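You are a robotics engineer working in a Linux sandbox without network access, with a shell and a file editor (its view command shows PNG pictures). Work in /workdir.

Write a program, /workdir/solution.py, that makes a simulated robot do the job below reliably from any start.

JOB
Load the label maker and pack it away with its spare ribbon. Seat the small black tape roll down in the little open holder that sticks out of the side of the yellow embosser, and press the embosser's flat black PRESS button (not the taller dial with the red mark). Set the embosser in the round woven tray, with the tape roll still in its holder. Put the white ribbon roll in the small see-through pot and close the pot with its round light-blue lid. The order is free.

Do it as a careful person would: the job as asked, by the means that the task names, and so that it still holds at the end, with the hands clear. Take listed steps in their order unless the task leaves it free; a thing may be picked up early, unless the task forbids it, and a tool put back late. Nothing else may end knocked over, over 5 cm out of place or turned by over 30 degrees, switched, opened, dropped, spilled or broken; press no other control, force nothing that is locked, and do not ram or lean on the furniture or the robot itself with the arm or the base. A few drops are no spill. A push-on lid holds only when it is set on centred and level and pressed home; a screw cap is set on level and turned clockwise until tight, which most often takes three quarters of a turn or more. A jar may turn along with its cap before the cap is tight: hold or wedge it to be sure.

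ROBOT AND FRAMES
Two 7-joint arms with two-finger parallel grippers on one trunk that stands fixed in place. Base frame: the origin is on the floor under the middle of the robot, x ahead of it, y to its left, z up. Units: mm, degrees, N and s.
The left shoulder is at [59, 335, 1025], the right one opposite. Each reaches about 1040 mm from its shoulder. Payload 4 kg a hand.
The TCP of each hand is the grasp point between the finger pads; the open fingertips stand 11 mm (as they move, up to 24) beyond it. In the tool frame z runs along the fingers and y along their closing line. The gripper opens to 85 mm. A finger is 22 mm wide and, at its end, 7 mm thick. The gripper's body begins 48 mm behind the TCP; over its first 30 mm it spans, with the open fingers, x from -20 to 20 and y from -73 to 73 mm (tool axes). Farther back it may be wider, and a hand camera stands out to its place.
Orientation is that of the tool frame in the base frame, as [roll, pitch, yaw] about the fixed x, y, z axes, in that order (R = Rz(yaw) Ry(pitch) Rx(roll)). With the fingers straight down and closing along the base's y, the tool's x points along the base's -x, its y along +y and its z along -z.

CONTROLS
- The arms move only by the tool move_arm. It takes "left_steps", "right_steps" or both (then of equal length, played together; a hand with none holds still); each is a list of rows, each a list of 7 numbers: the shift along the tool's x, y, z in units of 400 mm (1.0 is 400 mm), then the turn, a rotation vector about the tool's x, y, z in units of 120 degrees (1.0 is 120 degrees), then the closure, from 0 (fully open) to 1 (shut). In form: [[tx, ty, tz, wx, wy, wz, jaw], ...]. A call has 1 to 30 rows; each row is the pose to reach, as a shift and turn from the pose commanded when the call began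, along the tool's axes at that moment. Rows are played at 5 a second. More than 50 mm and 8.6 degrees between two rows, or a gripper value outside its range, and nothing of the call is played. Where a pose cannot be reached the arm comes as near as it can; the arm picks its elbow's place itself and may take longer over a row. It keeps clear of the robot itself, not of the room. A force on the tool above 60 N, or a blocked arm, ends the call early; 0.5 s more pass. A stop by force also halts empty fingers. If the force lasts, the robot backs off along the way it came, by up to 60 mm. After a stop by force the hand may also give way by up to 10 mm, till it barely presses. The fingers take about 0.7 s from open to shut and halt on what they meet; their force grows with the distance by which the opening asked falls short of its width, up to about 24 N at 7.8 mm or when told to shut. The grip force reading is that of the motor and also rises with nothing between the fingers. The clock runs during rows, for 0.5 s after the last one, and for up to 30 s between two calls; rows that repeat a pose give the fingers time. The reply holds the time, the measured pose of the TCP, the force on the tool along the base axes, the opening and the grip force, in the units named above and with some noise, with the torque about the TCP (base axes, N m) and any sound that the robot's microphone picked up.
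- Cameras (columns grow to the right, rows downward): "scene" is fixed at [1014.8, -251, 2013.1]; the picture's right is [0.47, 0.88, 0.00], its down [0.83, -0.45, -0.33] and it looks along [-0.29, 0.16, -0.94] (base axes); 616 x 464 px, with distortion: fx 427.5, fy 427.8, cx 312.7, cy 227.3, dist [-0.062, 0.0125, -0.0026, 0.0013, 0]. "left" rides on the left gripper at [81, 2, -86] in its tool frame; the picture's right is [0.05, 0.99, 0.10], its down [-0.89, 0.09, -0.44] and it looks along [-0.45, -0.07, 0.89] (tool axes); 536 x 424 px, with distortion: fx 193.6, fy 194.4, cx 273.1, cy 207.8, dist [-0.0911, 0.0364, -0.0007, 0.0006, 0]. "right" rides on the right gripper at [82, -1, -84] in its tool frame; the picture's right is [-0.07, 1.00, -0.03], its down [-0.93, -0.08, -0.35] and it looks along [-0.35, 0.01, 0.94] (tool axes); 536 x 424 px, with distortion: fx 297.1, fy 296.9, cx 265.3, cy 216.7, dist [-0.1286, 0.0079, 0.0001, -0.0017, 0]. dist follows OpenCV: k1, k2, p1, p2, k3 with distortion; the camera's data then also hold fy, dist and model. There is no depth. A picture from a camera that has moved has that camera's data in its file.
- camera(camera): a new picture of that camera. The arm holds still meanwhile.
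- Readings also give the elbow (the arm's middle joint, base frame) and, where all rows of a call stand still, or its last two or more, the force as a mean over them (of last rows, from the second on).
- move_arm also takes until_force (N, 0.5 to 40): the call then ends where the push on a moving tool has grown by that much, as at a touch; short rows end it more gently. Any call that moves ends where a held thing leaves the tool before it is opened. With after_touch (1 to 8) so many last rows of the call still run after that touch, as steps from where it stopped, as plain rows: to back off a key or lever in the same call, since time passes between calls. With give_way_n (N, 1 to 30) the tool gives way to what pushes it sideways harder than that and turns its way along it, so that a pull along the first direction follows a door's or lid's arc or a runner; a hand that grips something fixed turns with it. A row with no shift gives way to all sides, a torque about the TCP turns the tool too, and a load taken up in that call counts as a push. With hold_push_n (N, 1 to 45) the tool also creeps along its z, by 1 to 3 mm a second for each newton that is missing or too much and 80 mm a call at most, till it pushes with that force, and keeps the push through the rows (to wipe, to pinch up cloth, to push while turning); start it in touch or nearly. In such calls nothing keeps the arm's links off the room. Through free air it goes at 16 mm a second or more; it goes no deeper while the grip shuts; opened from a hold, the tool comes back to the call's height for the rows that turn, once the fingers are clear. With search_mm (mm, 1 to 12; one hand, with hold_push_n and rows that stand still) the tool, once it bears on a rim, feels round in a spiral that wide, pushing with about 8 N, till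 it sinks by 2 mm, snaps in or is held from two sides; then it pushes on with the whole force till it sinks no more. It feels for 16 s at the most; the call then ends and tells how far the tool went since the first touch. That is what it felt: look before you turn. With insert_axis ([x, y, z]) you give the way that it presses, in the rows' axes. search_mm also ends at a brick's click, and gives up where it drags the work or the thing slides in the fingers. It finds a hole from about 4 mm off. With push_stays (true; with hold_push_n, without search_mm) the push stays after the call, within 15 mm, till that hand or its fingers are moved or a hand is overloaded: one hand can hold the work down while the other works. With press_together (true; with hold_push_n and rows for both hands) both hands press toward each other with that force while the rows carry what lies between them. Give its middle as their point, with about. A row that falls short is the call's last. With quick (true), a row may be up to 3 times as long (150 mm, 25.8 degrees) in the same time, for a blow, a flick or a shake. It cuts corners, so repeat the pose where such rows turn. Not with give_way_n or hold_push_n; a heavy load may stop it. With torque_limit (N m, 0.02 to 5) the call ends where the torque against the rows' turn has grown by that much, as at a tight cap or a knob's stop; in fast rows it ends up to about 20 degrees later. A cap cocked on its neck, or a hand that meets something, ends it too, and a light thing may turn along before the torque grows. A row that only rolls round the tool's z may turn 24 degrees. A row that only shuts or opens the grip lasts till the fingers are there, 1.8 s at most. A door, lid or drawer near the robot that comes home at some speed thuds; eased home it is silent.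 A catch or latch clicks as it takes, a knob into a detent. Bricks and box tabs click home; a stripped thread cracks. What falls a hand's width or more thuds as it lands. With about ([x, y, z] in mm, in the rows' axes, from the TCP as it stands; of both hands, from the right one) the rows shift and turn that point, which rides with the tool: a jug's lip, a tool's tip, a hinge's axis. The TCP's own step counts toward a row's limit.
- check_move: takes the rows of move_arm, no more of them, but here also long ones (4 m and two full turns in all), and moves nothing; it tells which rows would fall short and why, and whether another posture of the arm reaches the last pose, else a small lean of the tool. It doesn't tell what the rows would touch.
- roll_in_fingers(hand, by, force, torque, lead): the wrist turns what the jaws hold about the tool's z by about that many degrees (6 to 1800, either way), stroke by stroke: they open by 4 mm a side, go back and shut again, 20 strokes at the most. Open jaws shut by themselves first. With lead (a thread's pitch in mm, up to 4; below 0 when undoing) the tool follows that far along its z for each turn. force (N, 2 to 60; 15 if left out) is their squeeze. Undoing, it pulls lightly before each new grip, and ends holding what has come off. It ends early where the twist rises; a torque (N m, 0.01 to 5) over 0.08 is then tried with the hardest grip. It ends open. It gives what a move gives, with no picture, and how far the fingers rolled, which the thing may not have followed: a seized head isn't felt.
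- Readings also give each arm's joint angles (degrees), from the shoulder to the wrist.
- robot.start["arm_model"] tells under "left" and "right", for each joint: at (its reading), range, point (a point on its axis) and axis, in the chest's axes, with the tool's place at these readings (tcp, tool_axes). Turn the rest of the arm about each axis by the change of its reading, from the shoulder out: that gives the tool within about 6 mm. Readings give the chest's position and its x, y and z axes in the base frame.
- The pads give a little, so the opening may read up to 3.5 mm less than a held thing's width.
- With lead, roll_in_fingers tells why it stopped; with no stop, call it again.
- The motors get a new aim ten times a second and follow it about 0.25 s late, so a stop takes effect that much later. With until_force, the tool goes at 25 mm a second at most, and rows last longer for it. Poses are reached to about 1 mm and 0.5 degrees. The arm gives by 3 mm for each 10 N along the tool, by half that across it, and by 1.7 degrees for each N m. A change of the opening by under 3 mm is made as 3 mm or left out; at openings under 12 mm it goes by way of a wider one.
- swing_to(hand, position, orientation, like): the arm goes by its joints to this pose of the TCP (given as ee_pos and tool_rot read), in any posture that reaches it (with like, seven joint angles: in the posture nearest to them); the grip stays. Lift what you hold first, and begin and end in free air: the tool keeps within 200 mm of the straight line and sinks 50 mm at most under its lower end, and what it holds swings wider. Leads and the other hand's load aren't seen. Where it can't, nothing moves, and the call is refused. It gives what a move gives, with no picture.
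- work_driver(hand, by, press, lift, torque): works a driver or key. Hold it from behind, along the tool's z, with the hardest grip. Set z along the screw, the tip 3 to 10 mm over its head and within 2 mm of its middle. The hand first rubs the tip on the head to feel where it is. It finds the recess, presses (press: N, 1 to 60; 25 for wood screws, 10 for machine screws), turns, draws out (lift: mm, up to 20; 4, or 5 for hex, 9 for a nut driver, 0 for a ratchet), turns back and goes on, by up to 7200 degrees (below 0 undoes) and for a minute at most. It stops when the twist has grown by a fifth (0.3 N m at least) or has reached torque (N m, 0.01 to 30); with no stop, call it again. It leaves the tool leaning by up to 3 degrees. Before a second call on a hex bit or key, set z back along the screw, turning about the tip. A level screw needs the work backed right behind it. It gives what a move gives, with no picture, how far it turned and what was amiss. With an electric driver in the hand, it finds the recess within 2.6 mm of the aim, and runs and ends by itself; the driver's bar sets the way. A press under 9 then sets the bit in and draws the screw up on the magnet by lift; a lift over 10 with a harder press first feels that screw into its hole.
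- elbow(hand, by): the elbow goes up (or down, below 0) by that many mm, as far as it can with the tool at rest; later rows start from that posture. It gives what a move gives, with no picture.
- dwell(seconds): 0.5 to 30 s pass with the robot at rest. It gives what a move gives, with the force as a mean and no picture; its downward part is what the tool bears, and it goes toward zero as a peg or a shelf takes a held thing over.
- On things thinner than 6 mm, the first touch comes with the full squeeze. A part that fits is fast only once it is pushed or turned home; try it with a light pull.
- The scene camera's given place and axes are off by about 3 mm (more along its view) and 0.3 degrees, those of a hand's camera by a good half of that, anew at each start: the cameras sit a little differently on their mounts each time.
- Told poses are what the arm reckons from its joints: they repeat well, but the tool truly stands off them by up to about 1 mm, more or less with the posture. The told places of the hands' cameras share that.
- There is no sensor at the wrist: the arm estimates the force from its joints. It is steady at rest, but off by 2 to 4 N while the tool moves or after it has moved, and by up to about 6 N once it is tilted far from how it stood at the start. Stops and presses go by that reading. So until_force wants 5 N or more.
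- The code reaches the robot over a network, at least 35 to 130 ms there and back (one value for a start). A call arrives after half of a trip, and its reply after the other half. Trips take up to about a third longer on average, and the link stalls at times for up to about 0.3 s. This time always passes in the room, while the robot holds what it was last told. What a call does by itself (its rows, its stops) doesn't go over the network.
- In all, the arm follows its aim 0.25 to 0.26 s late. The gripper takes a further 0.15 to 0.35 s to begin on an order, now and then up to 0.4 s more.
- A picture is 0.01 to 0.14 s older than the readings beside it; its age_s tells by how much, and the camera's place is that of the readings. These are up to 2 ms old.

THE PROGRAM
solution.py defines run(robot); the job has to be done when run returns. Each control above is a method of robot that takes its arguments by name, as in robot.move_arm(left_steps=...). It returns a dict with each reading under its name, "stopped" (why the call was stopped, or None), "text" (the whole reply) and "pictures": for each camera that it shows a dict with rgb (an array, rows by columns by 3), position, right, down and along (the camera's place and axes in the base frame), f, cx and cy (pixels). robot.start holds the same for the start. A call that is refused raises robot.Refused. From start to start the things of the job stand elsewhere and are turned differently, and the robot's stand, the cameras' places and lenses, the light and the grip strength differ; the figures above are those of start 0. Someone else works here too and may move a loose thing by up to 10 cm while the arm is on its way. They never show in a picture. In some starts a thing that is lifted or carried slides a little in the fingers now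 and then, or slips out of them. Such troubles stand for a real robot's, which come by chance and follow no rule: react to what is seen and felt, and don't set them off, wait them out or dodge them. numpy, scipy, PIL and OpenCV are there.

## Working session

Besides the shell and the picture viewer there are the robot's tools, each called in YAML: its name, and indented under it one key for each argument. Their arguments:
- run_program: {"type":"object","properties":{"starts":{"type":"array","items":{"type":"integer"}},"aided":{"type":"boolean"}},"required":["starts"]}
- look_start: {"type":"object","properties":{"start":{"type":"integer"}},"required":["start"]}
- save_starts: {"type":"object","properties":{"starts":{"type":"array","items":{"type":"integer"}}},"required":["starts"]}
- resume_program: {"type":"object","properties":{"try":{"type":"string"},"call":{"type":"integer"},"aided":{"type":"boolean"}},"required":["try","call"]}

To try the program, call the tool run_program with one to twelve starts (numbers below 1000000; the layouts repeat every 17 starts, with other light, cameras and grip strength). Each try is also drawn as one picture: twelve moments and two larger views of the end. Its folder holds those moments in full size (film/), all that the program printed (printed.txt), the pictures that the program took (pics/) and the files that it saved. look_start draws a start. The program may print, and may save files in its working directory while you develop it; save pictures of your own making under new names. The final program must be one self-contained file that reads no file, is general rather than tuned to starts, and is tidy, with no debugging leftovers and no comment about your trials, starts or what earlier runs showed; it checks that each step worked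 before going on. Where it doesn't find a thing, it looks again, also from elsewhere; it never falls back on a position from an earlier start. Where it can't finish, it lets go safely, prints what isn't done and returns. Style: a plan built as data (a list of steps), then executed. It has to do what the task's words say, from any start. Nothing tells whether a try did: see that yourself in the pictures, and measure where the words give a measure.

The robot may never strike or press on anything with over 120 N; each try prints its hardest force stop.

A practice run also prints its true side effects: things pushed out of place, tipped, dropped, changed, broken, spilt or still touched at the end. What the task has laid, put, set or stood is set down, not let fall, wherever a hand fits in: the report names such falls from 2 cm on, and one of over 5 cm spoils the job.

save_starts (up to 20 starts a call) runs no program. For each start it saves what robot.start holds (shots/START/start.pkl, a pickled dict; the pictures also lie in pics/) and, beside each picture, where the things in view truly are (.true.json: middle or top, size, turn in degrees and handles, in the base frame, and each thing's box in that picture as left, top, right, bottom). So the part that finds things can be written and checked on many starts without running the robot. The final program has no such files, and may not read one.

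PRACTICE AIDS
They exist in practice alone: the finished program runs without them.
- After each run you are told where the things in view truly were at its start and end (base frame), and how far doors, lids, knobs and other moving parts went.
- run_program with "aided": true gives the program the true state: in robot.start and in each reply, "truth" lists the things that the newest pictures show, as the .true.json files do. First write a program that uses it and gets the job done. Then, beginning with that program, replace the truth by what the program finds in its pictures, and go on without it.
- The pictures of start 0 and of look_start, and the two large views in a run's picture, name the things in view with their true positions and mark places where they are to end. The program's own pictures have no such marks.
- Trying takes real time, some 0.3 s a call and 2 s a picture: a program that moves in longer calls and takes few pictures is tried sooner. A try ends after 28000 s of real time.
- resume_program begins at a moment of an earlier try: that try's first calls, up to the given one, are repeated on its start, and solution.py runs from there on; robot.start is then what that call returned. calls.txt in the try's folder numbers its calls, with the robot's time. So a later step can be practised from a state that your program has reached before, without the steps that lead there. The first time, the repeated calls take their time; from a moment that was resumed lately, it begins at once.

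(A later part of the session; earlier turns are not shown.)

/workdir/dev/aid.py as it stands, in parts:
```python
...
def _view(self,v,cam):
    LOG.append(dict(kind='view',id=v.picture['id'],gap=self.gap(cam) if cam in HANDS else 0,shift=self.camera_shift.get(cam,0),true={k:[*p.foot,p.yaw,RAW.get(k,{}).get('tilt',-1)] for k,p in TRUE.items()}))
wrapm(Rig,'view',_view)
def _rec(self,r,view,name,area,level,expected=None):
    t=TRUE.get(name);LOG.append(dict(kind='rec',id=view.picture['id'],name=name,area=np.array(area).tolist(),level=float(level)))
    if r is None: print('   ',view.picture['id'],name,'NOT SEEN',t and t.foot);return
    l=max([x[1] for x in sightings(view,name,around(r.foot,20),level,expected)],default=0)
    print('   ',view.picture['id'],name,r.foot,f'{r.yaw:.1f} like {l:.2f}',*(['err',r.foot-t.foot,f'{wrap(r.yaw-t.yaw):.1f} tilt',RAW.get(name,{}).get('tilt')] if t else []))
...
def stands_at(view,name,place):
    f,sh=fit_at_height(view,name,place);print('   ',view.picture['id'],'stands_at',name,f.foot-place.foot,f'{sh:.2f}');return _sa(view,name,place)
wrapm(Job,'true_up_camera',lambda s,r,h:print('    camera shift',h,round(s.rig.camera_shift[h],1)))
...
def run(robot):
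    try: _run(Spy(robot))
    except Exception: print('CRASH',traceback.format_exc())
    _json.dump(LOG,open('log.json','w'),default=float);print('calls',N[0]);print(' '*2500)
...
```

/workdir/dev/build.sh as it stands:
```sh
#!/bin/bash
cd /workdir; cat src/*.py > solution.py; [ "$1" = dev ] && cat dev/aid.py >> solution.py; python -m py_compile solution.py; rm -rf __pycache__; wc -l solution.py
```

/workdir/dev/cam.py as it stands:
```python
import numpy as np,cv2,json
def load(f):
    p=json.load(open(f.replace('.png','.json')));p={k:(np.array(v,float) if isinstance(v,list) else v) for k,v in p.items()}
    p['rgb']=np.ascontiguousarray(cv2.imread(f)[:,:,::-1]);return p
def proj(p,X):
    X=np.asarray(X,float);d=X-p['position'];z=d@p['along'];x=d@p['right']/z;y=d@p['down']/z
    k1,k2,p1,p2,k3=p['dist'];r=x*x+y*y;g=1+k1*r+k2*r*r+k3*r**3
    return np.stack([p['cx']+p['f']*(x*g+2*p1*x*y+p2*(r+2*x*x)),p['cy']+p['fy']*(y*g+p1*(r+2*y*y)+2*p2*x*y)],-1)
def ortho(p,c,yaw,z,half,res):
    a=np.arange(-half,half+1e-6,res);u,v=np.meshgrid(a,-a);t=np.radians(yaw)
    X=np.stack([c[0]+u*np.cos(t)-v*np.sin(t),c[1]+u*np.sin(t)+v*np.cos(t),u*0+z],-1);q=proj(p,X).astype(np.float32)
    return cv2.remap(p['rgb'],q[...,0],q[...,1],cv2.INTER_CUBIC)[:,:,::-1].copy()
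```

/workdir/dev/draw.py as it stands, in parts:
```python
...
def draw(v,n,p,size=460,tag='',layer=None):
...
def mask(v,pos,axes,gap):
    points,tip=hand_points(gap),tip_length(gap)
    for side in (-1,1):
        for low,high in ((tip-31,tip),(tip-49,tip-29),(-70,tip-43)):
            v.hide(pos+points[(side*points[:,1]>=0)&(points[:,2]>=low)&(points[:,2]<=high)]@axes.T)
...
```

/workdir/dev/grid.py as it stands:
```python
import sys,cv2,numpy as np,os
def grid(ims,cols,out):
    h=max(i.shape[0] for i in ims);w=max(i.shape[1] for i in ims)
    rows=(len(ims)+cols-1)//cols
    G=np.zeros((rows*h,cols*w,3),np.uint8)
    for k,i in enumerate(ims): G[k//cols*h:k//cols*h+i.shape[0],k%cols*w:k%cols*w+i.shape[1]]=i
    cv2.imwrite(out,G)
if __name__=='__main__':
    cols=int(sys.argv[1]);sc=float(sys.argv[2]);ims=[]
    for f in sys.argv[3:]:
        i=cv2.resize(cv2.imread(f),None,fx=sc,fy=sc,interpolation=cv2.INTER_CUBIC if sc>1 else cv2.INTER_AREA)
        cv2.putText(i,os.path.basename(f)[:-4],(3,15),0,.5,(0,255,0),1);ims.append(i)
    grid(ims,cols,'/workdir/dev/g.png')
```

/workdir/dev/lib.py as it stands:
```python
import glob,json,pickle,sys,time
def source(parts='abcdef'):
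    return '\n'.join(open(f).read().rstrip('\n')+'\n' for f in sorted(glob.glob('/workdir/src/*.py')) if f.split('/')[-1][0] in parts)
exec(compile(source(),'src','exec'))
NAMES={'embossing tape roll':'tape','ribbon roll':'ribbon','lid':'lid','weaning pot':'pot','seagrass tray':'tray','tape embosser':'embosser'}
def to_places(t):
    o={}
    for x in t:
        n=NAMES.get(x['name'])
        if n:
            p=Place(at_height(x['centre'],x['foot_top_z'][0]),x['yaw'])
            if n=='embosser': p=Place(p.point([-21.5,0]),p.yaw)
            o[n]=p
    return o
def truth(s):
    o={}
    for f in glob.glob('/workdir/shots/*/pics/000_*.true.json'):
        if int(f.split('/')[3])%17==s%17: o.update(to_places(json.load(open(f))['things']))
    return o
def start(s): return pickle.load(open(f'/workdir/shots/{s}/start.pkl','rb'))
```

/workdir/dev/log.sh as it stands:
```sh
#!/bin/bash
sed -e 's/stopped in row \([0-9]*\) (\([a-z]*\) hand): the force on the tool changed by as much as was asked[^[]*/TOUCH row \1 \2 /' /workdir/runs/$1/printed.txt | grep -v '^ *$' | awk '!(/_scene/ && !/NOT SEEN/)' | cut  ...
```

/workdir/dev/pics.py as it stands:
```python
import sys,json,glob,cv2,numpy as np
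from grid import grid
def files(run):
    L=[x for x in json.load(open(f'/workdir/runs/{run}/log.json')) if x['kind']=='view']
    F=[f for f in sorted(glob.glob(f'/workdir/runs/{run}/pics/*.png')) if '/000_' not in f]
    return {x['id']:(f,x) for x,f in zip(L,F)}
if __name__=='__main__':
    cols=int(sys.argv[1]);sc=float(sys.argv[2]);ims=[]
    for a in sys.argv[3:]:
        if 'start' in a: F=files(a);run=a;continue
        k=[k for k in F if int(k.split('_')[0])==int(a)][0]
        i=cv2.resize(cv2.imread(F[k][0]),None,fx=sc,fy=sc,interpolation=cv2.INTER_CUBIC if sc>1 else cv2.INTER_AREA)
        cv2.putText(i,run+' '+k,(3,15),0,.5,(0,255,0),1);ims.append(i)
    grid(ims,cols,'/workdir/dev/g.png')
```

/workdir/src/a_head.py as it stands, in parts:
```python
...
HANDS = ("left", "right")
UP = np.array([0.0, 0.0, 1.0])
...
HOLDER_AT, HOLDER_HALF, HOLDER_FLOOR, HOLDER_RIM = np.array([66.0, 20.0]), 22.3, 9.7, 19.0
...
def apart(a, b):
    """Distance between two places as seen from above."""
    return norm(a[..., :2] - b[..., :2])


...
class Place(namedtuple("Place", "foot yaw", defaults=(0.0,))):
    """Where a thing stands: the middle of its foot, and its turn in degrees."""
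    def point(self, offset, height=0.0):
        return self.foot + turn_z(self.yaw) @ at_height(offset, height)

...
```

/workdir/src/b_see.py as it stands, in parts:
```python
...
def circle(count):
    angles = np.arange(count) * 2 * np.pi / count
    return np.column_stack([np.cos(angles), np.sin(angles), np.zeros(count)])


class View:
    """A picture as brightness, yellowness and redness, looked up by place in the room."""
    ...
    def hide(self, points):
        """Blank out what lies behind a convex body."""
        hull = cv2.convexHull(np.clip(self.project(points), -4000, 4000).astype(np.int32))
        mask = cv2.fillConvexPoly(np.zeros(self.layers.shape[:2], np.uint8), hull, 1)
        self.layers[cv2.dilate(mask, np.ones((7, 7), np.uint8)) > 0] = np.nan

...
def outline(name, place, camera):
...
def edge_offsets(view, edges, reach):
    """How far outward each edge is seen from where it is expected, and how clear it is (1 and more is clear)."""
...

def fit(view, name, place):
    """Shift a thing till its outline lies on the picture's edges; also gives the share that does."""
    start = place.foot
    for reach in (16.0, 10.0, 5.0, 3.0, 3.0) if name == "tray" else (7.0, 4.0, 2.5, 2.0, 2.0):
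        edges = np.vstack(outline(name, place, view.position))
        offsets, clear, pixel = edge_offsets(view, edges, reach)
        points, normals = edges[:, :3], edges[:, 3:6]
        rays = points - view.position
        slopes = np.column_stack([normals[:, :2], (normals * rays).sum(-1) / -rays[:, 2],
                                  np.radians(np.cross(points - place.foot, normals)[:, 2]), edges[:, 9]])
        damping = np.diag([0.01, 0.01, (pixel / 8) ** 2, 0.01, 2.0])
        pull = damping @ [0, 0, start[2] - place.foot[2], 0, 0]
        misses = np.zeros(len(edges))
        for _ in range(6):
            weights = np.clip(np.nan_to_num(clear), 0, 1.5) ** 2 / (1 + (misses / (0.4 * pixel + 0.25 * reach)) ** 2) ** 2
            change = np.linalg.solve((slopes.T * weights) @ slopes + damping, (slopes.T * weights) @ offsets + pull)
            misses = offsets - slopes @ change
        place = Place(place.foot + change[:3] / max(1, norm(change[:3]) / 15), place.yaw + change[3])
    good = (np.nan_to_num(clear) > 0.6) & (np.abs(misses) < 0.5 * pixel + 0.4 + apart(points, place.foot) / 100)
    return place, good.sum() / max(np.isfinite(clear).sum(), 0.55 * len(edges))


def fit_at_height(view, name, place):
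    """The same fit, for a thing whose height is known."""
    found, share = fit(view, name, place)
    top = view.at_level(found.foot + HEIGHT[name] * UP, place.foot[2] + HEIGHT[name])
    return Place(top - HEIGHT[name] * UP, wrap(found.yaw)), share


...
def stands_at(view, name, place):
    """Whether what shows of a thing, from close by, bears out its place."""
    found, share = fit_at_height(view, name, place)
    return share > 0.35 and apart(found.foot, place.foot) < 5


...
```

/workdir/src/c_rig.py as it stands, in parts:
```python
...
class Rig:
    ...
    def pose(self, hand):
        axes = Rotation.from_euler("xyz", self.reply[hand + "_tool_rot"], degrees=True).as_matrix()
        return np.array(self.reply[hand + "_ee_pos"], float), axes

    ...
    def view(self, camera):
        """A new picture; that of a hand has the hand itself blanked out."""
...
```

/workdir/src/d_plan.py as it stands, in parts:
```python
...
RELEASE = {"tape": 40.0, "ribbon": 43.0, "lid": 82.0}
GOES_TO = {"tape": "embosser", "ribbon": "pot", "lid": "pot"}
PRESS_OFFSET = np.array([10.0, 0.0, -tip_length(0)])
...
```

View /workdir/dev/g.png

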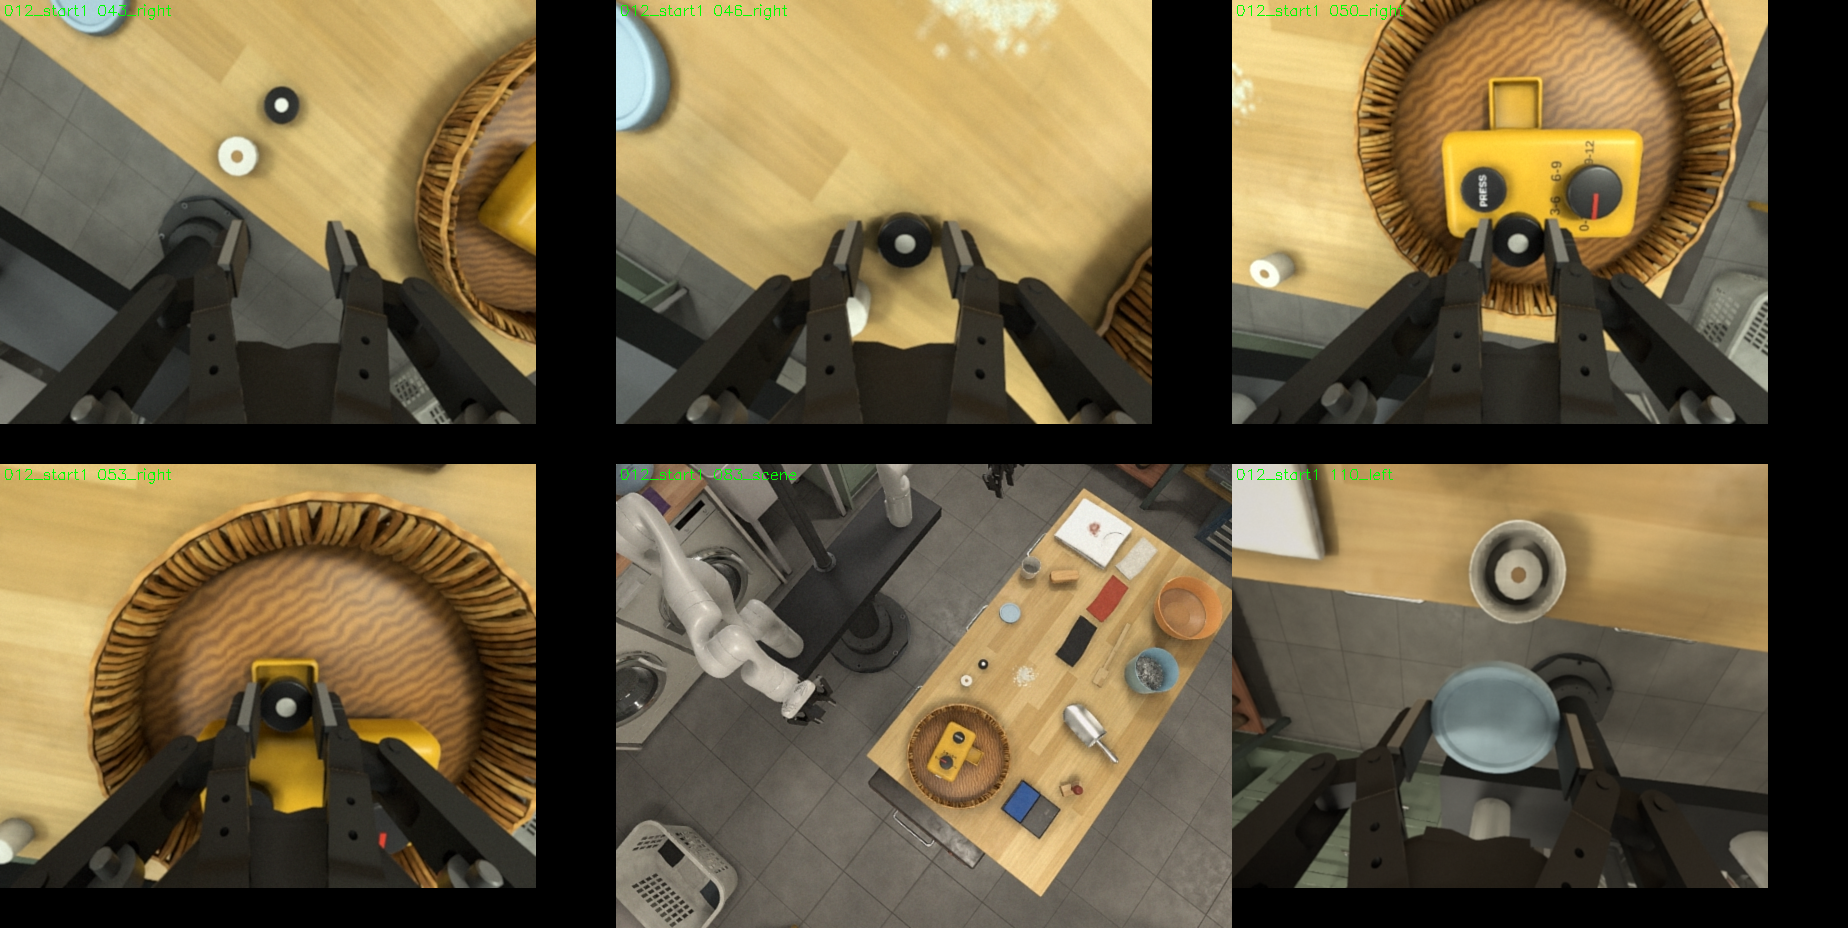

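```bash
cd /workdir/dev; cat >> draw.py <<'E'
from pics import files
def logged(run,n):
    F=files(run);k=[k for k in F if int(k.split('_')[0])==n][0];f,x=F[k];h=k.split('_')[1]
    v=View(load(f));T={k:Place(np.array(p[:3]),p[3]) for k,p in x['true'].items()}
    if h in HANDS:
        v0=View(load(f'/workdir/runs/{run}/pics/000_{h}.png'));s=int(run.split('start')[1])
        if 'pose' in x: pos,A=np.array(x['pose'][0]),np.array(x['pose'][1])
        else:
            st=start(s);A0=Rotation.from_euler('xyz',st[h+'_tool_rot'],degrees=True).as_matrix();A=v.axes@v0.axes.T@A0
            pos=v.position-A@A0.T@(v0.position-st[h+'_ee_pos'])
        v.position+=x['shift']*v.axes[:,2];mask(v,pos,A,np.clip(x['gap'],0,85));v.pose=pos,A
    return v,T
E
cat > t7.py <<'E'
from draw import *
v,T=logged('012_start1',53)
p=Place(np.array([750.6,-289.4,903.6]),8.8)
t=T['tape'].foot+[0,3,0];rim=16*circle(16);v.hide(np.vstack([t+rim,t+rim+12*UP]))
f,sh=fit(v,'embosser',p)
E=np.vstack(outline('embosser',f,v.position));o,c,px=edge_offsets(v,E,2.)
print(len(E),np.isfinite(c).sum(),(c>.6).sum(),sh)
grid([draw(v,'embosser',f,800)],1,'g.png')
E
python t7.py
```

```text
121 21 18 0.27047332832456794
```

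View /workdir/dev/g.png

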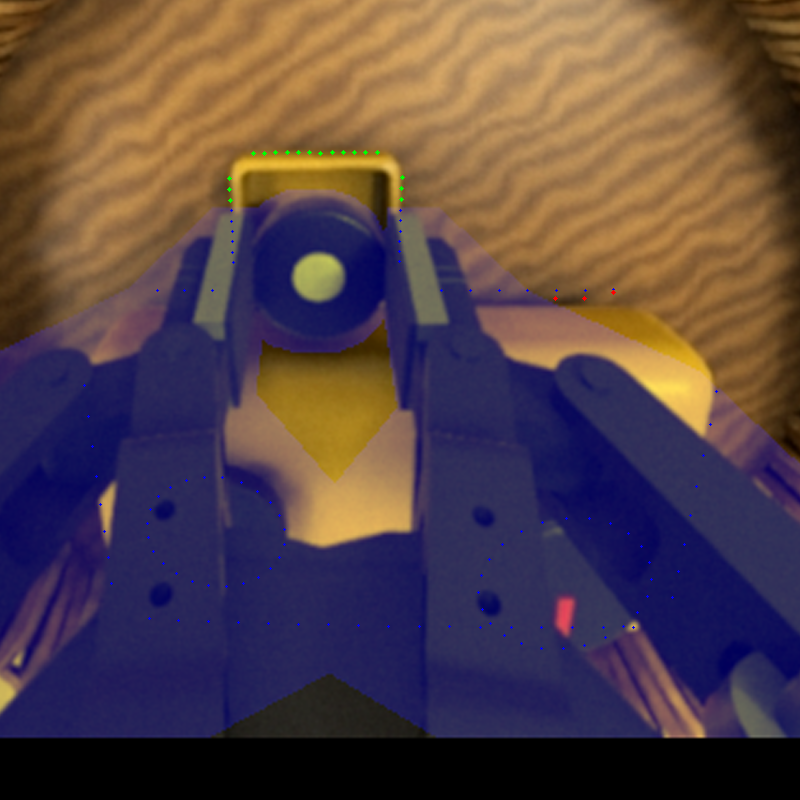

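```bash
cd /workdir; python - <<'E'
import re
p='src/b_see.py';s=open(p).read()
s=s.replace('''def fit(view, name, place):
    """Shift a thing till its outline lies on the picture's edges; also gives the share that does."""''','''def fit(view, name, place, showing=0.55):
    """Shift a thing till its outline lies on the picture's edges; also gives the share that does.

    The share is of the part in view, which counts as no less than `showing` of the whole.
    """''')
s=s.replace("0.55 * len(edges))","showing * len(edges))")
s=s.replace('''def fit_at_height(view, name, place):''','''def fit_at_height(view, name, place, **options):''')
s=s.replace('''    found, share = fit(view, name, place)
    top''','''    found, share = fit(view, name, place, **options)
    top''')
s=s.replace('''    found, share = fit_at_height(view, name, place)
    return share > 0.35 and apart(found.foot, place.foot) < 5
''','''    part, showing = (HOLDER_AT, 0.18) if name == "embosser" else ((0, 0), 0.45)
    found, share = fit_at_height(view, name, place, showing=showing)
    return share > 0.45 and apart(found.point(part), place.point(part)) < 5
''')
open(p,'w').write(s)
p='dev/aid.py';s=open(p).read()
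s=s.replace("shift=self.camera_shift.get(cam,0),","shift=self.camera_shift.get(cam,0),pose=[x.tolist() for x in self.pose(cam if cam in HANDS else 'left')],")
s=s.replace("f,sh=fit_at_height(view,name,place);print(","f,sh=fit_at_height(view,name,place,showing=.18 if name=='embosser' else .45);print(")
s=s.replace("    if r is None: print(","    if r is None and 'scene' in view.picture['id'] and area[1][0]-area[0][0]<50: print('   ',view.picture['id'],name,'NOT SEEN at former place');return\n    if r is None: print(")
open(p,'w').write(s)
E
dev/build.sh dev
```

```text
1437 solution.py
```

run_program:
  starts: [1,0,3,7,8,12]
  aided: true

```text
start 1: the program ran to its end; ended at 241 s after 126 calls; force stops 0; side effects: none; picture: runs/013_start1/film.png
truly, at the start (base frame, mm): embossing tape roll middle [664.0, -14.0, 905.0], turned -80.0 degrees; tape embosser tape bay top [848.0, 5.0, 908.0], turned -5.0 degrees; tape embosser press button middle [784.0, 35.0, 948.0], slid to -0.0 (shut 0.0, open 3.0); tape embosser middle [802.0, -11.0, 922.0], turned -5.0 degrees; seagrass tray middle [774.0, -291.0, 923.0], turned -3.0 degrees; ribbon roll middle [605.0, -9.0, 909.0], turned -93.0 degrees; weaning pot middle [609.0, 341.0, 923.0], turned -18.0 degrees; lid middle [643.0, 180.0, 904.0], turned -111.0 degrees; stain brush middle [716.0, 386.0, 916.0], turned 40.0 degrees
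truly, at the end (base frame, mm): embossing tape roll middle [812.0, -260.0, 921.0], turned -109.0 degrees; tape embosser tape bay top [812.0, -263.0, 914.0], turned 9.0 degrees; tape embosser press button middle [743.0, -248.0, 954.0], slid to -0.0 (shut 0.0, open 3.0); tape embosser middle [771.0, -289.0, 928.0], turned 9.0 degrees; seagrass tray middle [774.0, -289.0, 923.0], turned -3.0 degrees; ribbon roll middle [609.0, 340.0, 913.0], turned -58.0 degrees; weaning pot middle [609.0, 340.0, 923.0], turned -18.0 degrees; stain brush middle [716.0, 386.0, 916.0], turned 40.0 degrees; tape embosser size wheel middle [755.0, -327.0, 961.0], turned to 0.0 degrees (shut 0.0, open 180.0); stained shirt middle [709.0, 595.0, 912.0], turned -91.0 degrees; lid middle [663.0, 112.0, 904.0], turned -47.0 degrees
truly, parts that move: tape embosser press button slides from 0 (shut) to 3 (open) mm: -0 at the start, -0 to 3 on the way, -0 at the end; sorting island whites bin turns from 0 (shut) to 38 (open) degrees: -0 at the start, -0 to -0 on the way, -0 at the end; tape embosser size wheel turns from 0 (shut) to 180 (open) degrees: 0 at the start, 0 to 0 on the way, 0 at the end; sorting island darks bin turns from 0 (shut) to 38 (open) degrees: -0 at the start, -0 to -0 on the way, -0 at the end; sorting island colours bin turns from 0 (shut) to 38 (open) degrees: -0 at the start, -0 to -0 on the way, -0 at the end

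start 0: the program ran to its end; ended at 227 s after 124 calls; force stops 0; side effects: none; picture: runs/013_start0/film.png
truly, at the start (base frame, mm): embossing tape roll middle [639.0, -203.0, 910.0], turned 17.0 degrees; tape embosser tape bay top [825.0, -166.0, 913.0], turned -105.0 degrees; tape embosser press button middle [866.0, -108.0, 953.0], slid to -0.0 (shut 0.0, open 3.0); tape embosser middle [817.0, -118.0, 927.0], turned -105.0 degrees; seagrass tray middle [725.0, -442.0, 928.0], turned -8.0 degrees; ribbon roll middle [641.0, -70.0, 914.0], turned 81.0 degrees; weaning pot middle [815.0, 263.0, 928.0], turned 95.0 degrees; lid middle [689.0, 242.0, 909.0], turned -123.0 degrees; stain brush middle [722.0, 342.0, 921.0], turned 13.0 degrees; tape embosser size wheel middle [788.0, -88.0, 960.0], turned to 0.0 degrees (shut 0.0, open 180.0)
truly, at the end (base frame, mm): embossing tape roll middle [709.0, -488.0, 926.0], turned 96.0 degrees; tape embosser tape bay top [708.0, -489.0, 919.0], turned -110.0 degrees; tape embosser press button middle [754.0, -436.0, 959.0], slid to -0.0 (shut 0.0, open 3.0); tape embosser middle [704.0, -441.0, 933.0], turned -110.0 degrees; seagrass tray middle [725.0, -442.0, 928.0], turned -8.0 degrees; weaning pot middle [816.0, 263.0, 928.0], turned 96.0 degrees; tape embosser size wheel middle [679.0, -408.0, 966.0], turned to 0.0 degrees (shut 0.0, open 180.0); stain brush middle [722.0, 342.0, 921.0], turned 13.0 degrees; stained shirt middle [738.0, 490.0, 917.0], turned -92.0 degrees
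truly, parts that move: tape embosser press button slides from 0 (shut) to 3 (open) mm: -0 at the start, -0 to 2.8 on the way, -0 at the end; tape embosser size wheel turns from 0 (shut) to 180 (open) degrees: 0 at the start, 0 to 0 on the way, 0 at the end; sorting island colours bin turns from 0 (shut) to 38 (open) degrees: -0 at the start, -0 to -0 on the way, -0 at the end

start 3: the program ran to its end; ended at 201 s after 119 calls; force stops 0; side effects: none; picture: runs/013_start3/film.png
truly, at the start (base frame, mm): embossing tape roll middle [698.0, 234.0, 907.0], turned -159.0 degrees; tape embosser tape bay top [837.0, 57.0, 910.0], turned -82.0 degrees; tape embosser press button middle [853.0, 126.0, 950.0], slid to -0.0 (shut 0.0, open 3.0); tape embosser middle [811.0, 99.0, 924.0], turned -82.0 degrees; seagrass tray middle [780.0, -171.0, 925.0], turned 110.0 degrees; ribbon roll middle [579.0, 203.0, 911.0], turned 120.0 degrees; weaning pot middle [715.0, 361.0, 925.0], turned -7.0 degrees; tape embosser size wheel middle [773.0, 115.0, 957.0], turned to 0.0 degrees (shut 0.0, open 180.0)
truly, at the end (base frame, mm): embossing tape roll middle [765.0, -233.0, 923.0], turned -120.0 degrees; tape embosser tape bay top [766.0, -231.0, 916.0], turned -100.0 degrees; tape embosser press button middle [802.0, -171.0, 956.0], slid to -0.0 (shut 0.0, open 3.0); tape embosser middle [754.0, -184.0, 930.0], turned -100.0 degrees; seagrass tray middle [779.0, -171.0, 925.0], turned 111.0 degrees; stain brush middle [599.0, 497.0, 918.0], turned 60.0 degrees; lid middle [716.0, 363.0, 947.0], turned -47.0 degrees; stained shirt middle [654.0, 672.0, 914.0], turned -84.0 degrees; tape embosser size wheel middle [723.0, -157.0, 963.0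], turned to 0.0 degrees (shut 0.0, open 180.0)
truly, parts that move: tape embosser press button slides from 0 (shut) to 3 (open) mm: -0 at the start, -0 to 3 on the way, -0 at the end; tape embosser size wheel turns from 0 (shut) to 180 (open) degrees: 0 at the start, 0 to 0 on the way, 0 at the end; sorting island colours bin turns from 0 (shut) to 38 (open) degrees: -0 at the start, -0 to -0 on the way, -0 at the end; sorting island darks bin turns from 0 (shut) to 38 (open) degrees: -0 at the start, -0 to -0 on the way, -0 at the end

start 7: the program ran to its end; ended at 222 s after 128 calls; force stops 0; side effects: none; picture: runs/013_start7/film.png
truly, at the start (base frame, mm): embossing tape roll middle [662.0, 65.0, 907.0], turned -22.0 degrees; tape embosser tape bay top [760.0, 48.0, 910.0], turned 100.0 degrees; tape embosser press button middle [747.0, -21.0, 949.0], slid to -0.0 (shut 0.0, open 3.0); tape embosser middle [787.0, 8.0, 923.0], turned 100.0 degrees; seagrass tray middle [733.0, -245.0, 925.0], turned 97.0 degrees; ribbon roll middle [623.0, 18.0, 911.0], turned -118.0 degrees; weaning pot middle [642.0, 199.0, 924.0], turned -85.0 degrees; lid middle [605.0, 332.0, 905.0], turned -88.0 degrees; tape embosser size wheel middle [825.0, -7.0, 957.0], turned to 0.0 degrees (shut 0.0, open 180.0)
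truly, at the end (base frame, mm): embossing tape roll middle [678.0, -195.0, 923.0], turned -104.0 degrees; tape embosser tape bay top [678.0, -193.0, 916.0], turned 109.0 degrees; tape embosser press button middle [676.0, -263.0, 955.0], slid to -0.0 (shut 0.0, open 3.0); tape embosser middle [712.0, -228.0, 929.0], turned 109.0 degrees; seagrass tray middle [733.0, -244.0, 925.0], turned 97.0 degrees; ribbon roll middle [643.0, 197.0, 915.0], turned -120.0 degrees; weaning pot middle [642.0, 200.0, 924.0], turned -84.0 degrees; lid middle [607.0, 331.0, 905.0], turned -81.0 degrees; stain brush middle [697.0, 424.0, 918.0], turned -45.0 degrees; stained shirt middle [653.0, 619.0, 913.0], turned -80.0 degrees; tape embosser size wheel middle [752.0, -237.0, 963.0], turned to 0.0 degrees (shut 0.0, open 180.0)
truly, parts that move: tape embosser press button slides from 0 (shut) to 3 (open) mm: -0 at the start, -0 to 3 on the way, -0 at the end; tape embosser size wheel turns from 0 (shut) to 180 (open) degrees: 0 at the start, 0 to 0 on the way, 0 at the end; sorting island whites bin turns from 0 (shut) to 38 (open) degrees: -0 at the start, -0 to -0 on the way, -0 at the end

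start 8: the program ran to its end; ended at 222 s after 140 calls; force stops 0; side effects: none; picture: runs/013_start8/film.png
truly, at the start (base frame, mm): embossing tape roll middle [606.0, -128.0, 915.0], turned -47.0 degrees; tape embosser tape bay top [773.0, -149.0, 918.0], turned -28.0 degrees; tape embosser press button middle [726.0, -96.0, 957.0], slid to -0.0 (shut 0.0, open 3.0); tape embosser middle [724.0, -146.0, 931.0], turned -28.0 degrees; seagrass tray middle [698.0, -408.0, 933.0], turned -82.0 degrees; ribbon roll middle [569.0, -187.0, 919.0], turned 113.0 degrees; weaning pot middle [715.0, 219.0, 933.0], turned -127.0 degrees; lid middle [615.0, 121.0, 914.0], turned -123.0 degrees; stain brush middle [576.0, 295.0, 926.0], turned -2.0 degrees; tape embosser size wheel middle [689.0, -167.0, 965.0], turned to 0.0 degrees (shut 0.0, open 180.0)
truly, at the end (base frame, mm): embossing tape roll middle [751.0, -425.0, 931.0], turned -54.0 degrees; tape embosser tape bay top [749.0, -425.0, 924.0], turned -21.0 degrees; tape embosser press button middle [696.0, -378.0, 964.0], slid to -0.0 (shut 0.0, open 3.0); tape embosser middle [700.0, -428.0, 937.0], turned -21.0 degrees; seagrass tray middle [698.0, -408.0, 933.0], turned -82.0 degrees; weaning pot middle [718.0, 219.0, 933.0], turned -127.0 degrees; stain brush middle [576.0, 295.0, 926.0], turned -2.0 degrees; tape embosser size wheel middle [668.0, -453.0, 971.0], turned to 0.0 degrees (shut 0.0, open 180.0); stained shirt middle [642.0, 535.0, 921.0], turned -86.0 degrees; lid middle [718.0, 219.0, 955.0], turned -112.0 degrees; worn sock middle [809.0, 341.0, 912.0], its own corners [[777.0, 425.0, 912.0], [768.0, 265.0, 912.0], [836.0, 257.0, 912.0], [845.0, 417.0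, 912.0]], 100% lying open
truly, parts that move: tape embosser press button slides from 0 (shut) to 3 (open) mm: -0 at the start, -0 to 2.3 on the way, -0 at the end; tape embosser size wheel turns from 0 (shut) to 180 (open) degrees: 0 at the start, 0 to 0 on the way, 0 at the end; sorting island whites bin turns from 0 (shut) to 38 (open) degrees: -0 at the start, -0 to -0 on the way, -0 at the end

start 12: the program ran to its end; ended at 422 s after 201 calls; force stops 0; side effects: ribbon is still touched; picture: runs/013_start12/film.png
truly, at the start (base frame, mm): embossing tape roll middle [640.0, -191.0, 909.0], turned 125.0 degrees; tape embosser tape bay top [767.0, -92.0, 912.0], turned -174.0 degrees; tape embosser press button middle [835.0, -110.0, 951.0], slid to -0.0 (shut 0.0, open 3.0); tape embosser middle [809.0, -68.0, 925.0], turned -174.0 degrees; seagrass tray middle [756.0, -421.0, 927.0], turned -85.0 degrees; ribbon roll middle [657.0, 30.0, 913.0], turned -54.0 degrees; weaning pot middle [795.0, 117.0, 926.0], turned 47.0 degrees; lid middle [652.0, 161.0, 908.0], turned -68.0 degrees
truly, at the end (base frame, mm): embossing tape roll middle [735.0, -483.0, 925.0], turned 92.0 degrees; tape embosser tape bay top [733.0, -484.0, 918.0], turned -111.0 degrees; tape embosser press button middle [780.0, -431.0, 957.0], slid to -0.0 (shut 0.0, open 3.0); tape embosser middle [730.0, -435.0, 931.0], turned -111.0 degrees; seagrass tray middle [756.0, -421.0, 927.0], turned -85.0 degrees; ribbon roll middle [718.0, 65.0, 1001.0], turned 41.0 degrees; weaning pot middle [793.0, 136.0, 926.0], turned 38.0 degrees; lid middle [652.0, 161.0, 908.0], turned -68.0 degrees; worn sock middle [884.0, 136.0, 906.0], its own corners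 [[848.0, 219.0, 906.0], [848.0, 58.0, 906.0], [916.0, 54.0, 906.0], [916.0, 215.0, 906.0]], 100% lying open; stain brush middle [717.0, 297.0, 920.0], turned 54.0 degrees; wooden laundry paddle middle [963.0, 95.0, 907.0], turned -93.0 degrees; tape embosser size wheel middle [705.0, -402.0, 965.0], turned to 0.0 degrees (shut 0.0, open 180.0); worn sock middle [894.0, 326.0, 906.0], its own corners [[864.0, 411.0, 906.0], [851.0, 251.0, 906.0], [919.0, 241.0, 906.0], [932.0, 401.0, 906.0]], 100% lying open; washing soda tub middle [1107.0, 188.0, 945.0], turned -124.0 degrees; flour scoop middle [1120.0, -47.0, 923.0], turned -17.0 degrees; stained shirt middle [737.0, 494.0, 915.0], turned -92.0 degrees
truly, parts that move: tape embosser press button slides from 0 (shut) to 3 (open) mm: -0 at the start, -0 to 3 on the way, -0 at the end; tape embosser size wheel turns from 0 (shut) to 180 (open) degrees: 0 at the start, 0 to 0 on the way, 0 at the end; sorting island whites bin turns from 0 (shut) to 38 (open) degrees: -0 at the start, -0 to -0 on the way, -0 at the end; sorting island darks bin turns from 0 (shut) to 38 (open) degrees: -0 at the start, -0 to -0 on the way, -0 at the end; sorting island colours bin turns from 0 (shut) to 38 (open) degrees: -0 at the start, -0 to -0 on the way, -0 at the end
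```

```bash
cd /workdir; for s in 1 0 3 7 8 12; do echo == $s; dev/log.sh 013_start$s | grep -E "Setback|Not done|CRASH"; done; dev/log.sh 013_start1 | sed -n '/pick_up lid/,$p'; dev/log.sh 013_start7 | sed -n '/pick_up lid/,$p'
```

```text
== 1
Setback: the lid has shifted in the fingers
Setback: the lid didn't go over the pot's rim
Setback: the lid has shifted in the fingers
Not done: the pot is closed with its lid
== 0
Setback: the embosser is not where it was
== 3
== 7
Setback: the lid didn't go over the pot's rim
Setback: the lid didn't go over the pot's rim
Setback: the lid didn't go over the pot's rim
Not done: the pot is closed with its lid
== 8
Setback: the lid is not where it was
Not done: the ribbon roll lies in the pot
Not done: the pot is closed with its lid
== 12
Setback: the tape is not between the fingers
Setback: the left arm fell short of a pose
Setback: the ribbon has shifted in the fingers
Setback: the left arm fell short of a pose
Setback: the left arm fell short of a pose
Setback: the left arm fell short of a pose
Not done: the arms are ready
Not done: the ribbon roll lies in the pot
Not done: the pot is closed with its lid
#85 t167.0 pick_up lid
    087_left lid [643.7 178.8 898.5] 0.0 like 1.50 err [ 0.7 -1.2 -0.5] 0.0 tilt 0
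    lower short 0.0 give [-0.7  0.6 -0.2]
    090_left stands_at lid [-0.4 -0.3  0. ] 1.00
#91 t178.4 put_in_place lid
      ~ lid now [ 538.  344. 1005.] (was [643. 180. 899.]) tilt 0
    094_left held lean 3 seen-above [-0.7  0.5 -1.1] delta [-1.1  1.5  0.4] share 0.40 offset [  1.1   0.  -18.7] true [  2.4   0.3 -18.8] tilt 0
#94 t182.9 set_aside
    lower short 0.0 give [-0.8  0.3 -0.4]
Setback: the lid has shifted in the fingers
#97 t192.3 survey
      ~ lid now [662. 109. 899.] (was [ 538.  344. 1005.]) tilt 0
    100_scene ribbon NOT SEEN at former place
    100_scene ribbon NOT SEEN [608. 340. 903.]
#100 t197.3 pick_up lid
    102_left lid [662.8 107.3 898.5] 0.0 like 1.50 err [ 0.8 -1.7 -0.5] 0.0 tilt 0
    lower short 0.0 give [-0.8  0.2 -0.2]
    105_left stands_at lid [0.5 0.5 0. ] 1.00
#106 t207.3 put_in_place lid
      ~ lid now [ 538.  344. 1005.] (was [662. 109. 899.]) tilt 0
    109_left held lean 3 seen-above [-0.1  1.1 -1. ] delta [-1.2 -0.5  0. ] share 0.51 offset [  0.   -0.8 -19.1] true [  1.3   0.9 -18.7] tilt 0
    109_left pot [609.6 341.2 898.5] -0.0 like 1.50 err [ 0.6  0.2 -0.5] -0.0 tilt 0
    lower short 0.0 give [-0.4  0.   0. ]
      ~ lid now [573. 341. 958.] (was [ 538.  344. 1005.]) tilt 0
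    112_left held lean 3 seen-above [-0.1  1.1 -1. ] delta [-0.1 -1.   0.3] share 0.63 offset [ -1.1  -0.5 -18.9] true [  1.1  -0.4 -18.7] tilt 0
    112_left stands_at pot [-0.1 -0.6  0. ] 1.00
    #114 t217.9 TOUCH row 8 left [] [([607.2, 341.9, 965.2], [-0.3, 0.5, 0.1], 70.0)]
    #115 t219.2 TOUCH row 3 left [] [([607.6, 341.4, 965.2], [-0.5, 0.5, -0.1], 70.0)]
    lower short 16.9 give [0. 0. 0.]
Setback: the lid didn't go over the pot's rim
#115 t219.2 survey
      ~ lid now [ 425.  411. 1075.] (was [573. 341. 958.]) tilt 22
    118_scene ribbon NOT SEEN at former place
    118_scene ribbon NOT SEEN [609. 340. 903.]
#118 t222.6 pick_up lid
#118 t222.6 put_in_place lid
      ~ lid now [ 539.  345. 1005.] (was [ 425.  411. 1075.]) tilt 0
    120_left held lean 3 seen-above [-0.1  1.1 -1. ] delta [-1.2 -0.6  0.3] share 0.43 offset [ -0.1  -0.9 -18.9] true [  0.4   0.1 -18.8] tilt 0
#120 t225.5 set_aside
    lower short 0.0 give [-1.   0.6  0.1]
Setback: the lid has shifted in the fingers
#125 t240.6 survey
      ~ lid now [663. 112. 899.] (was [ 539.  345. 1005.]) tilt 0
    126_scene ribbon NOT SEEN at former place
    126_scene ribbon NOT SEEN [609. 340. 903.]
Done: the arms are ready
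Done: the counter's height is known
Done: the left camera is trued up
Done: the right camera is trued up
Done: the embosser stands in the tray
Done: the tape roll sits in its holder
Done: the PRESS button has been pressed
Done: the ribbon roll lies in the pot
Not done: the pot is closed with its lid
calls 126
#84 t156.4 pick_up lid
    086_left lid [606.6 333.  900.4] 0.0 like 1.50 err [ 1.6  1.  -0.6] 0.0 tilt 0
    lower short 0.0 give [ 0.4 -0.2 -0.4]
    089_left stands_at lid [-0.2 -1.   0. ] 1.00
#90 t165.2 put_in_place lid
      ~ lid now [ 575.  220. 1006.] (was [605. 332. 901.]) tilt 0
    093_left held lean 3 seen-above [-0.8 -0.7 -0.9] delta [1.  0.5 0.2] share 0.91 offset [ -0.2   0.9 -18.7] true [  1.2  -1.  -19.2] tilt 0
    093_left pot [643.2 199.8 900.4] 0.0 like 1.50 err [ 1.2  0.8 -0.6] 0.0 tilt 0
    lower short 0.0 give [0.5 0.5 0. ]
      ~ lid now [607. 207. 959.] (was [ 575.  220. 1006.]) tilt 0
    096_left held lean 3 seen-above [-0.8 -0.7 -0.9] delta [ 0.3  1.4 -0.1] share 0.89 offset [  0.8   1.5 -19. ] true [  2.1  -0.6 -19.1] tilt 0
    096_left stands_at pot [ 0.5 -0.   0. ] 1.00
    #98 t175.2 TOUCH row 8 left [] [([642.4, 197.8, 966.2], [0.4, -1.6, 2.2], 69.9)]
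    #99 t176.5 TOUCH row 4 left [] [([642.2, 197.9, 966.2], [0.5, -1.4, 1.9], 69.9)]
    lower short 15.8 give [0. 0. 0.]
Setback: the lid didn't go over the pot's rim
#99 t176.5 survey
      ~ lid now [ 425.  410. 1079.] (was [607. 207. 959.]) tilt 22
    102_scene ribbon NOT SEEN at former place
    102_scene ribbon NOT SEEN [643. 197. 905.]
#102 t180.5 pick_up lid
#102 t180.5 put_in_place lid
      ~ lid now [ 575.  221. 1007.] (was [ 425.  410. 1079.]) tilt 0
    104_left held lean 3 seen-above [-0.8 -0.7 -0.9] delta [0.9 0.5 0.8] share 0.85 offset [ -0.2   0.8 -18.1] true [  1.7   0.2 -19.2] tilt 0
    104_left pot [643.2 199.8 900.4] 0.0 like 1.50 err [ 1.2  0.8 -0.6] 0.0 tilt 0
    lower short 0.0 give [ 0.3 -0.3  0. ]
      ~ lid now [607. 206. 959.] (was [ 575.  221. 1007.]) tilt 0
    107_left held lean 3 seen-above [-0.8 -0.7 -0.9] delta [-0.4  1.5 -0.7] share 0.80 offset [  1.5   1.3 -19.6] true [  1.9  -0.8 -18.5] tilt 0
    107_left stands_at pot [0.1 0.  0. ] 1.00
    #109 t190.0 TOUCH row 9 left [] [([642.6, 198.8, 966.4], [0.6, 1.5, 2.8], 69.9)]
    #110 t191.3 TOUCH row 4 left [] [([642.6, 198.8, 966.4], [1.7, 0.8, 2.6], 69.9)]
    lower short 15.4 give [0. 0. 0.]
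Setback: the lid didn't go over the pot's rim
#110 t191.3 survey
      ~ lid now [ 425.  410. 1078.] (was [607. 206. 959.]) tilt 22
    113_scene ribbon NOT SEEN at former place
    113_scene ribbon NOT SEEN [642. 197. 905.]
#113 t195.3 pick_up lid
#113 t195.3 put_in_place lid
      ~ lid now [ 575.  222. 1007.] (was [ 425.  410. 1078.]) tilt 0
    115_left held lean 3 seen-above [-0.8 -0.7 -0.9] delta [0.9 0.6 0.9] share 0.82 offset [ -0.1   0.9 -18.1] true [  1.2  -0.2 -18.6] tilt 0
    115_left pot [643.2 199.8 900.4] -0.0 like 1.50 err [ 1.2 -0.2 -0.6] -0.0 tilt 0
    lower short 0.0 give [ 0.4 -0.3  0.6]
      ~ lid now [607. 206. 959.] (was [ 575.  222. 1007.]) tilt 0
    118_left held lean 3 seen-above [-0.8 -0.7 -0.9] delta [-0.   1.5 -0.3] share 0.86 offset [  1.1   1.4 -19.2] true [  2.1  -0.7 -19. ] tilt 0
    118_left stands_at pot [ 0.2 -0.1  0. ] 1.00
    #120 t206.4 TOUCH row 10 left [] [([642.6, 199.1, 966.3], [0.6, -0.9, 1.5], 69.5)]
    #121 t207.8 TOUCH row 4 left [] [([642.6, 199.4, 966.3], [1.7, -1.7, 1.2], 69.5)]
    lower short 15.7 give [0. 0. 0.]
Setback: the lid didn't go over the pot's rim
#121 t207.8 set_aside
    lower short 0.0 give [ 0.3 -1.  -0.6]
#127 t221.6 survey
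      ~ lid now [607. 331. 901.] (was [607. 206. 959.]) tilt 0
    128_scene ribbon NOT SEEN at former place
    128_scene ribbon NOT SEEN [643. 197. 905.]
Done: the arms are ready
Done: the counter's height is known
Done: the left camera is trued up
Done: the right camera is trued up
Done: the embosser stands in the tray
Done: the tape roll sits in its holder
Done: the PRESS button has been pressed
Done: the ribbon roll lies in the pot
Not done: the pot is closed with its lid
calls 128
```

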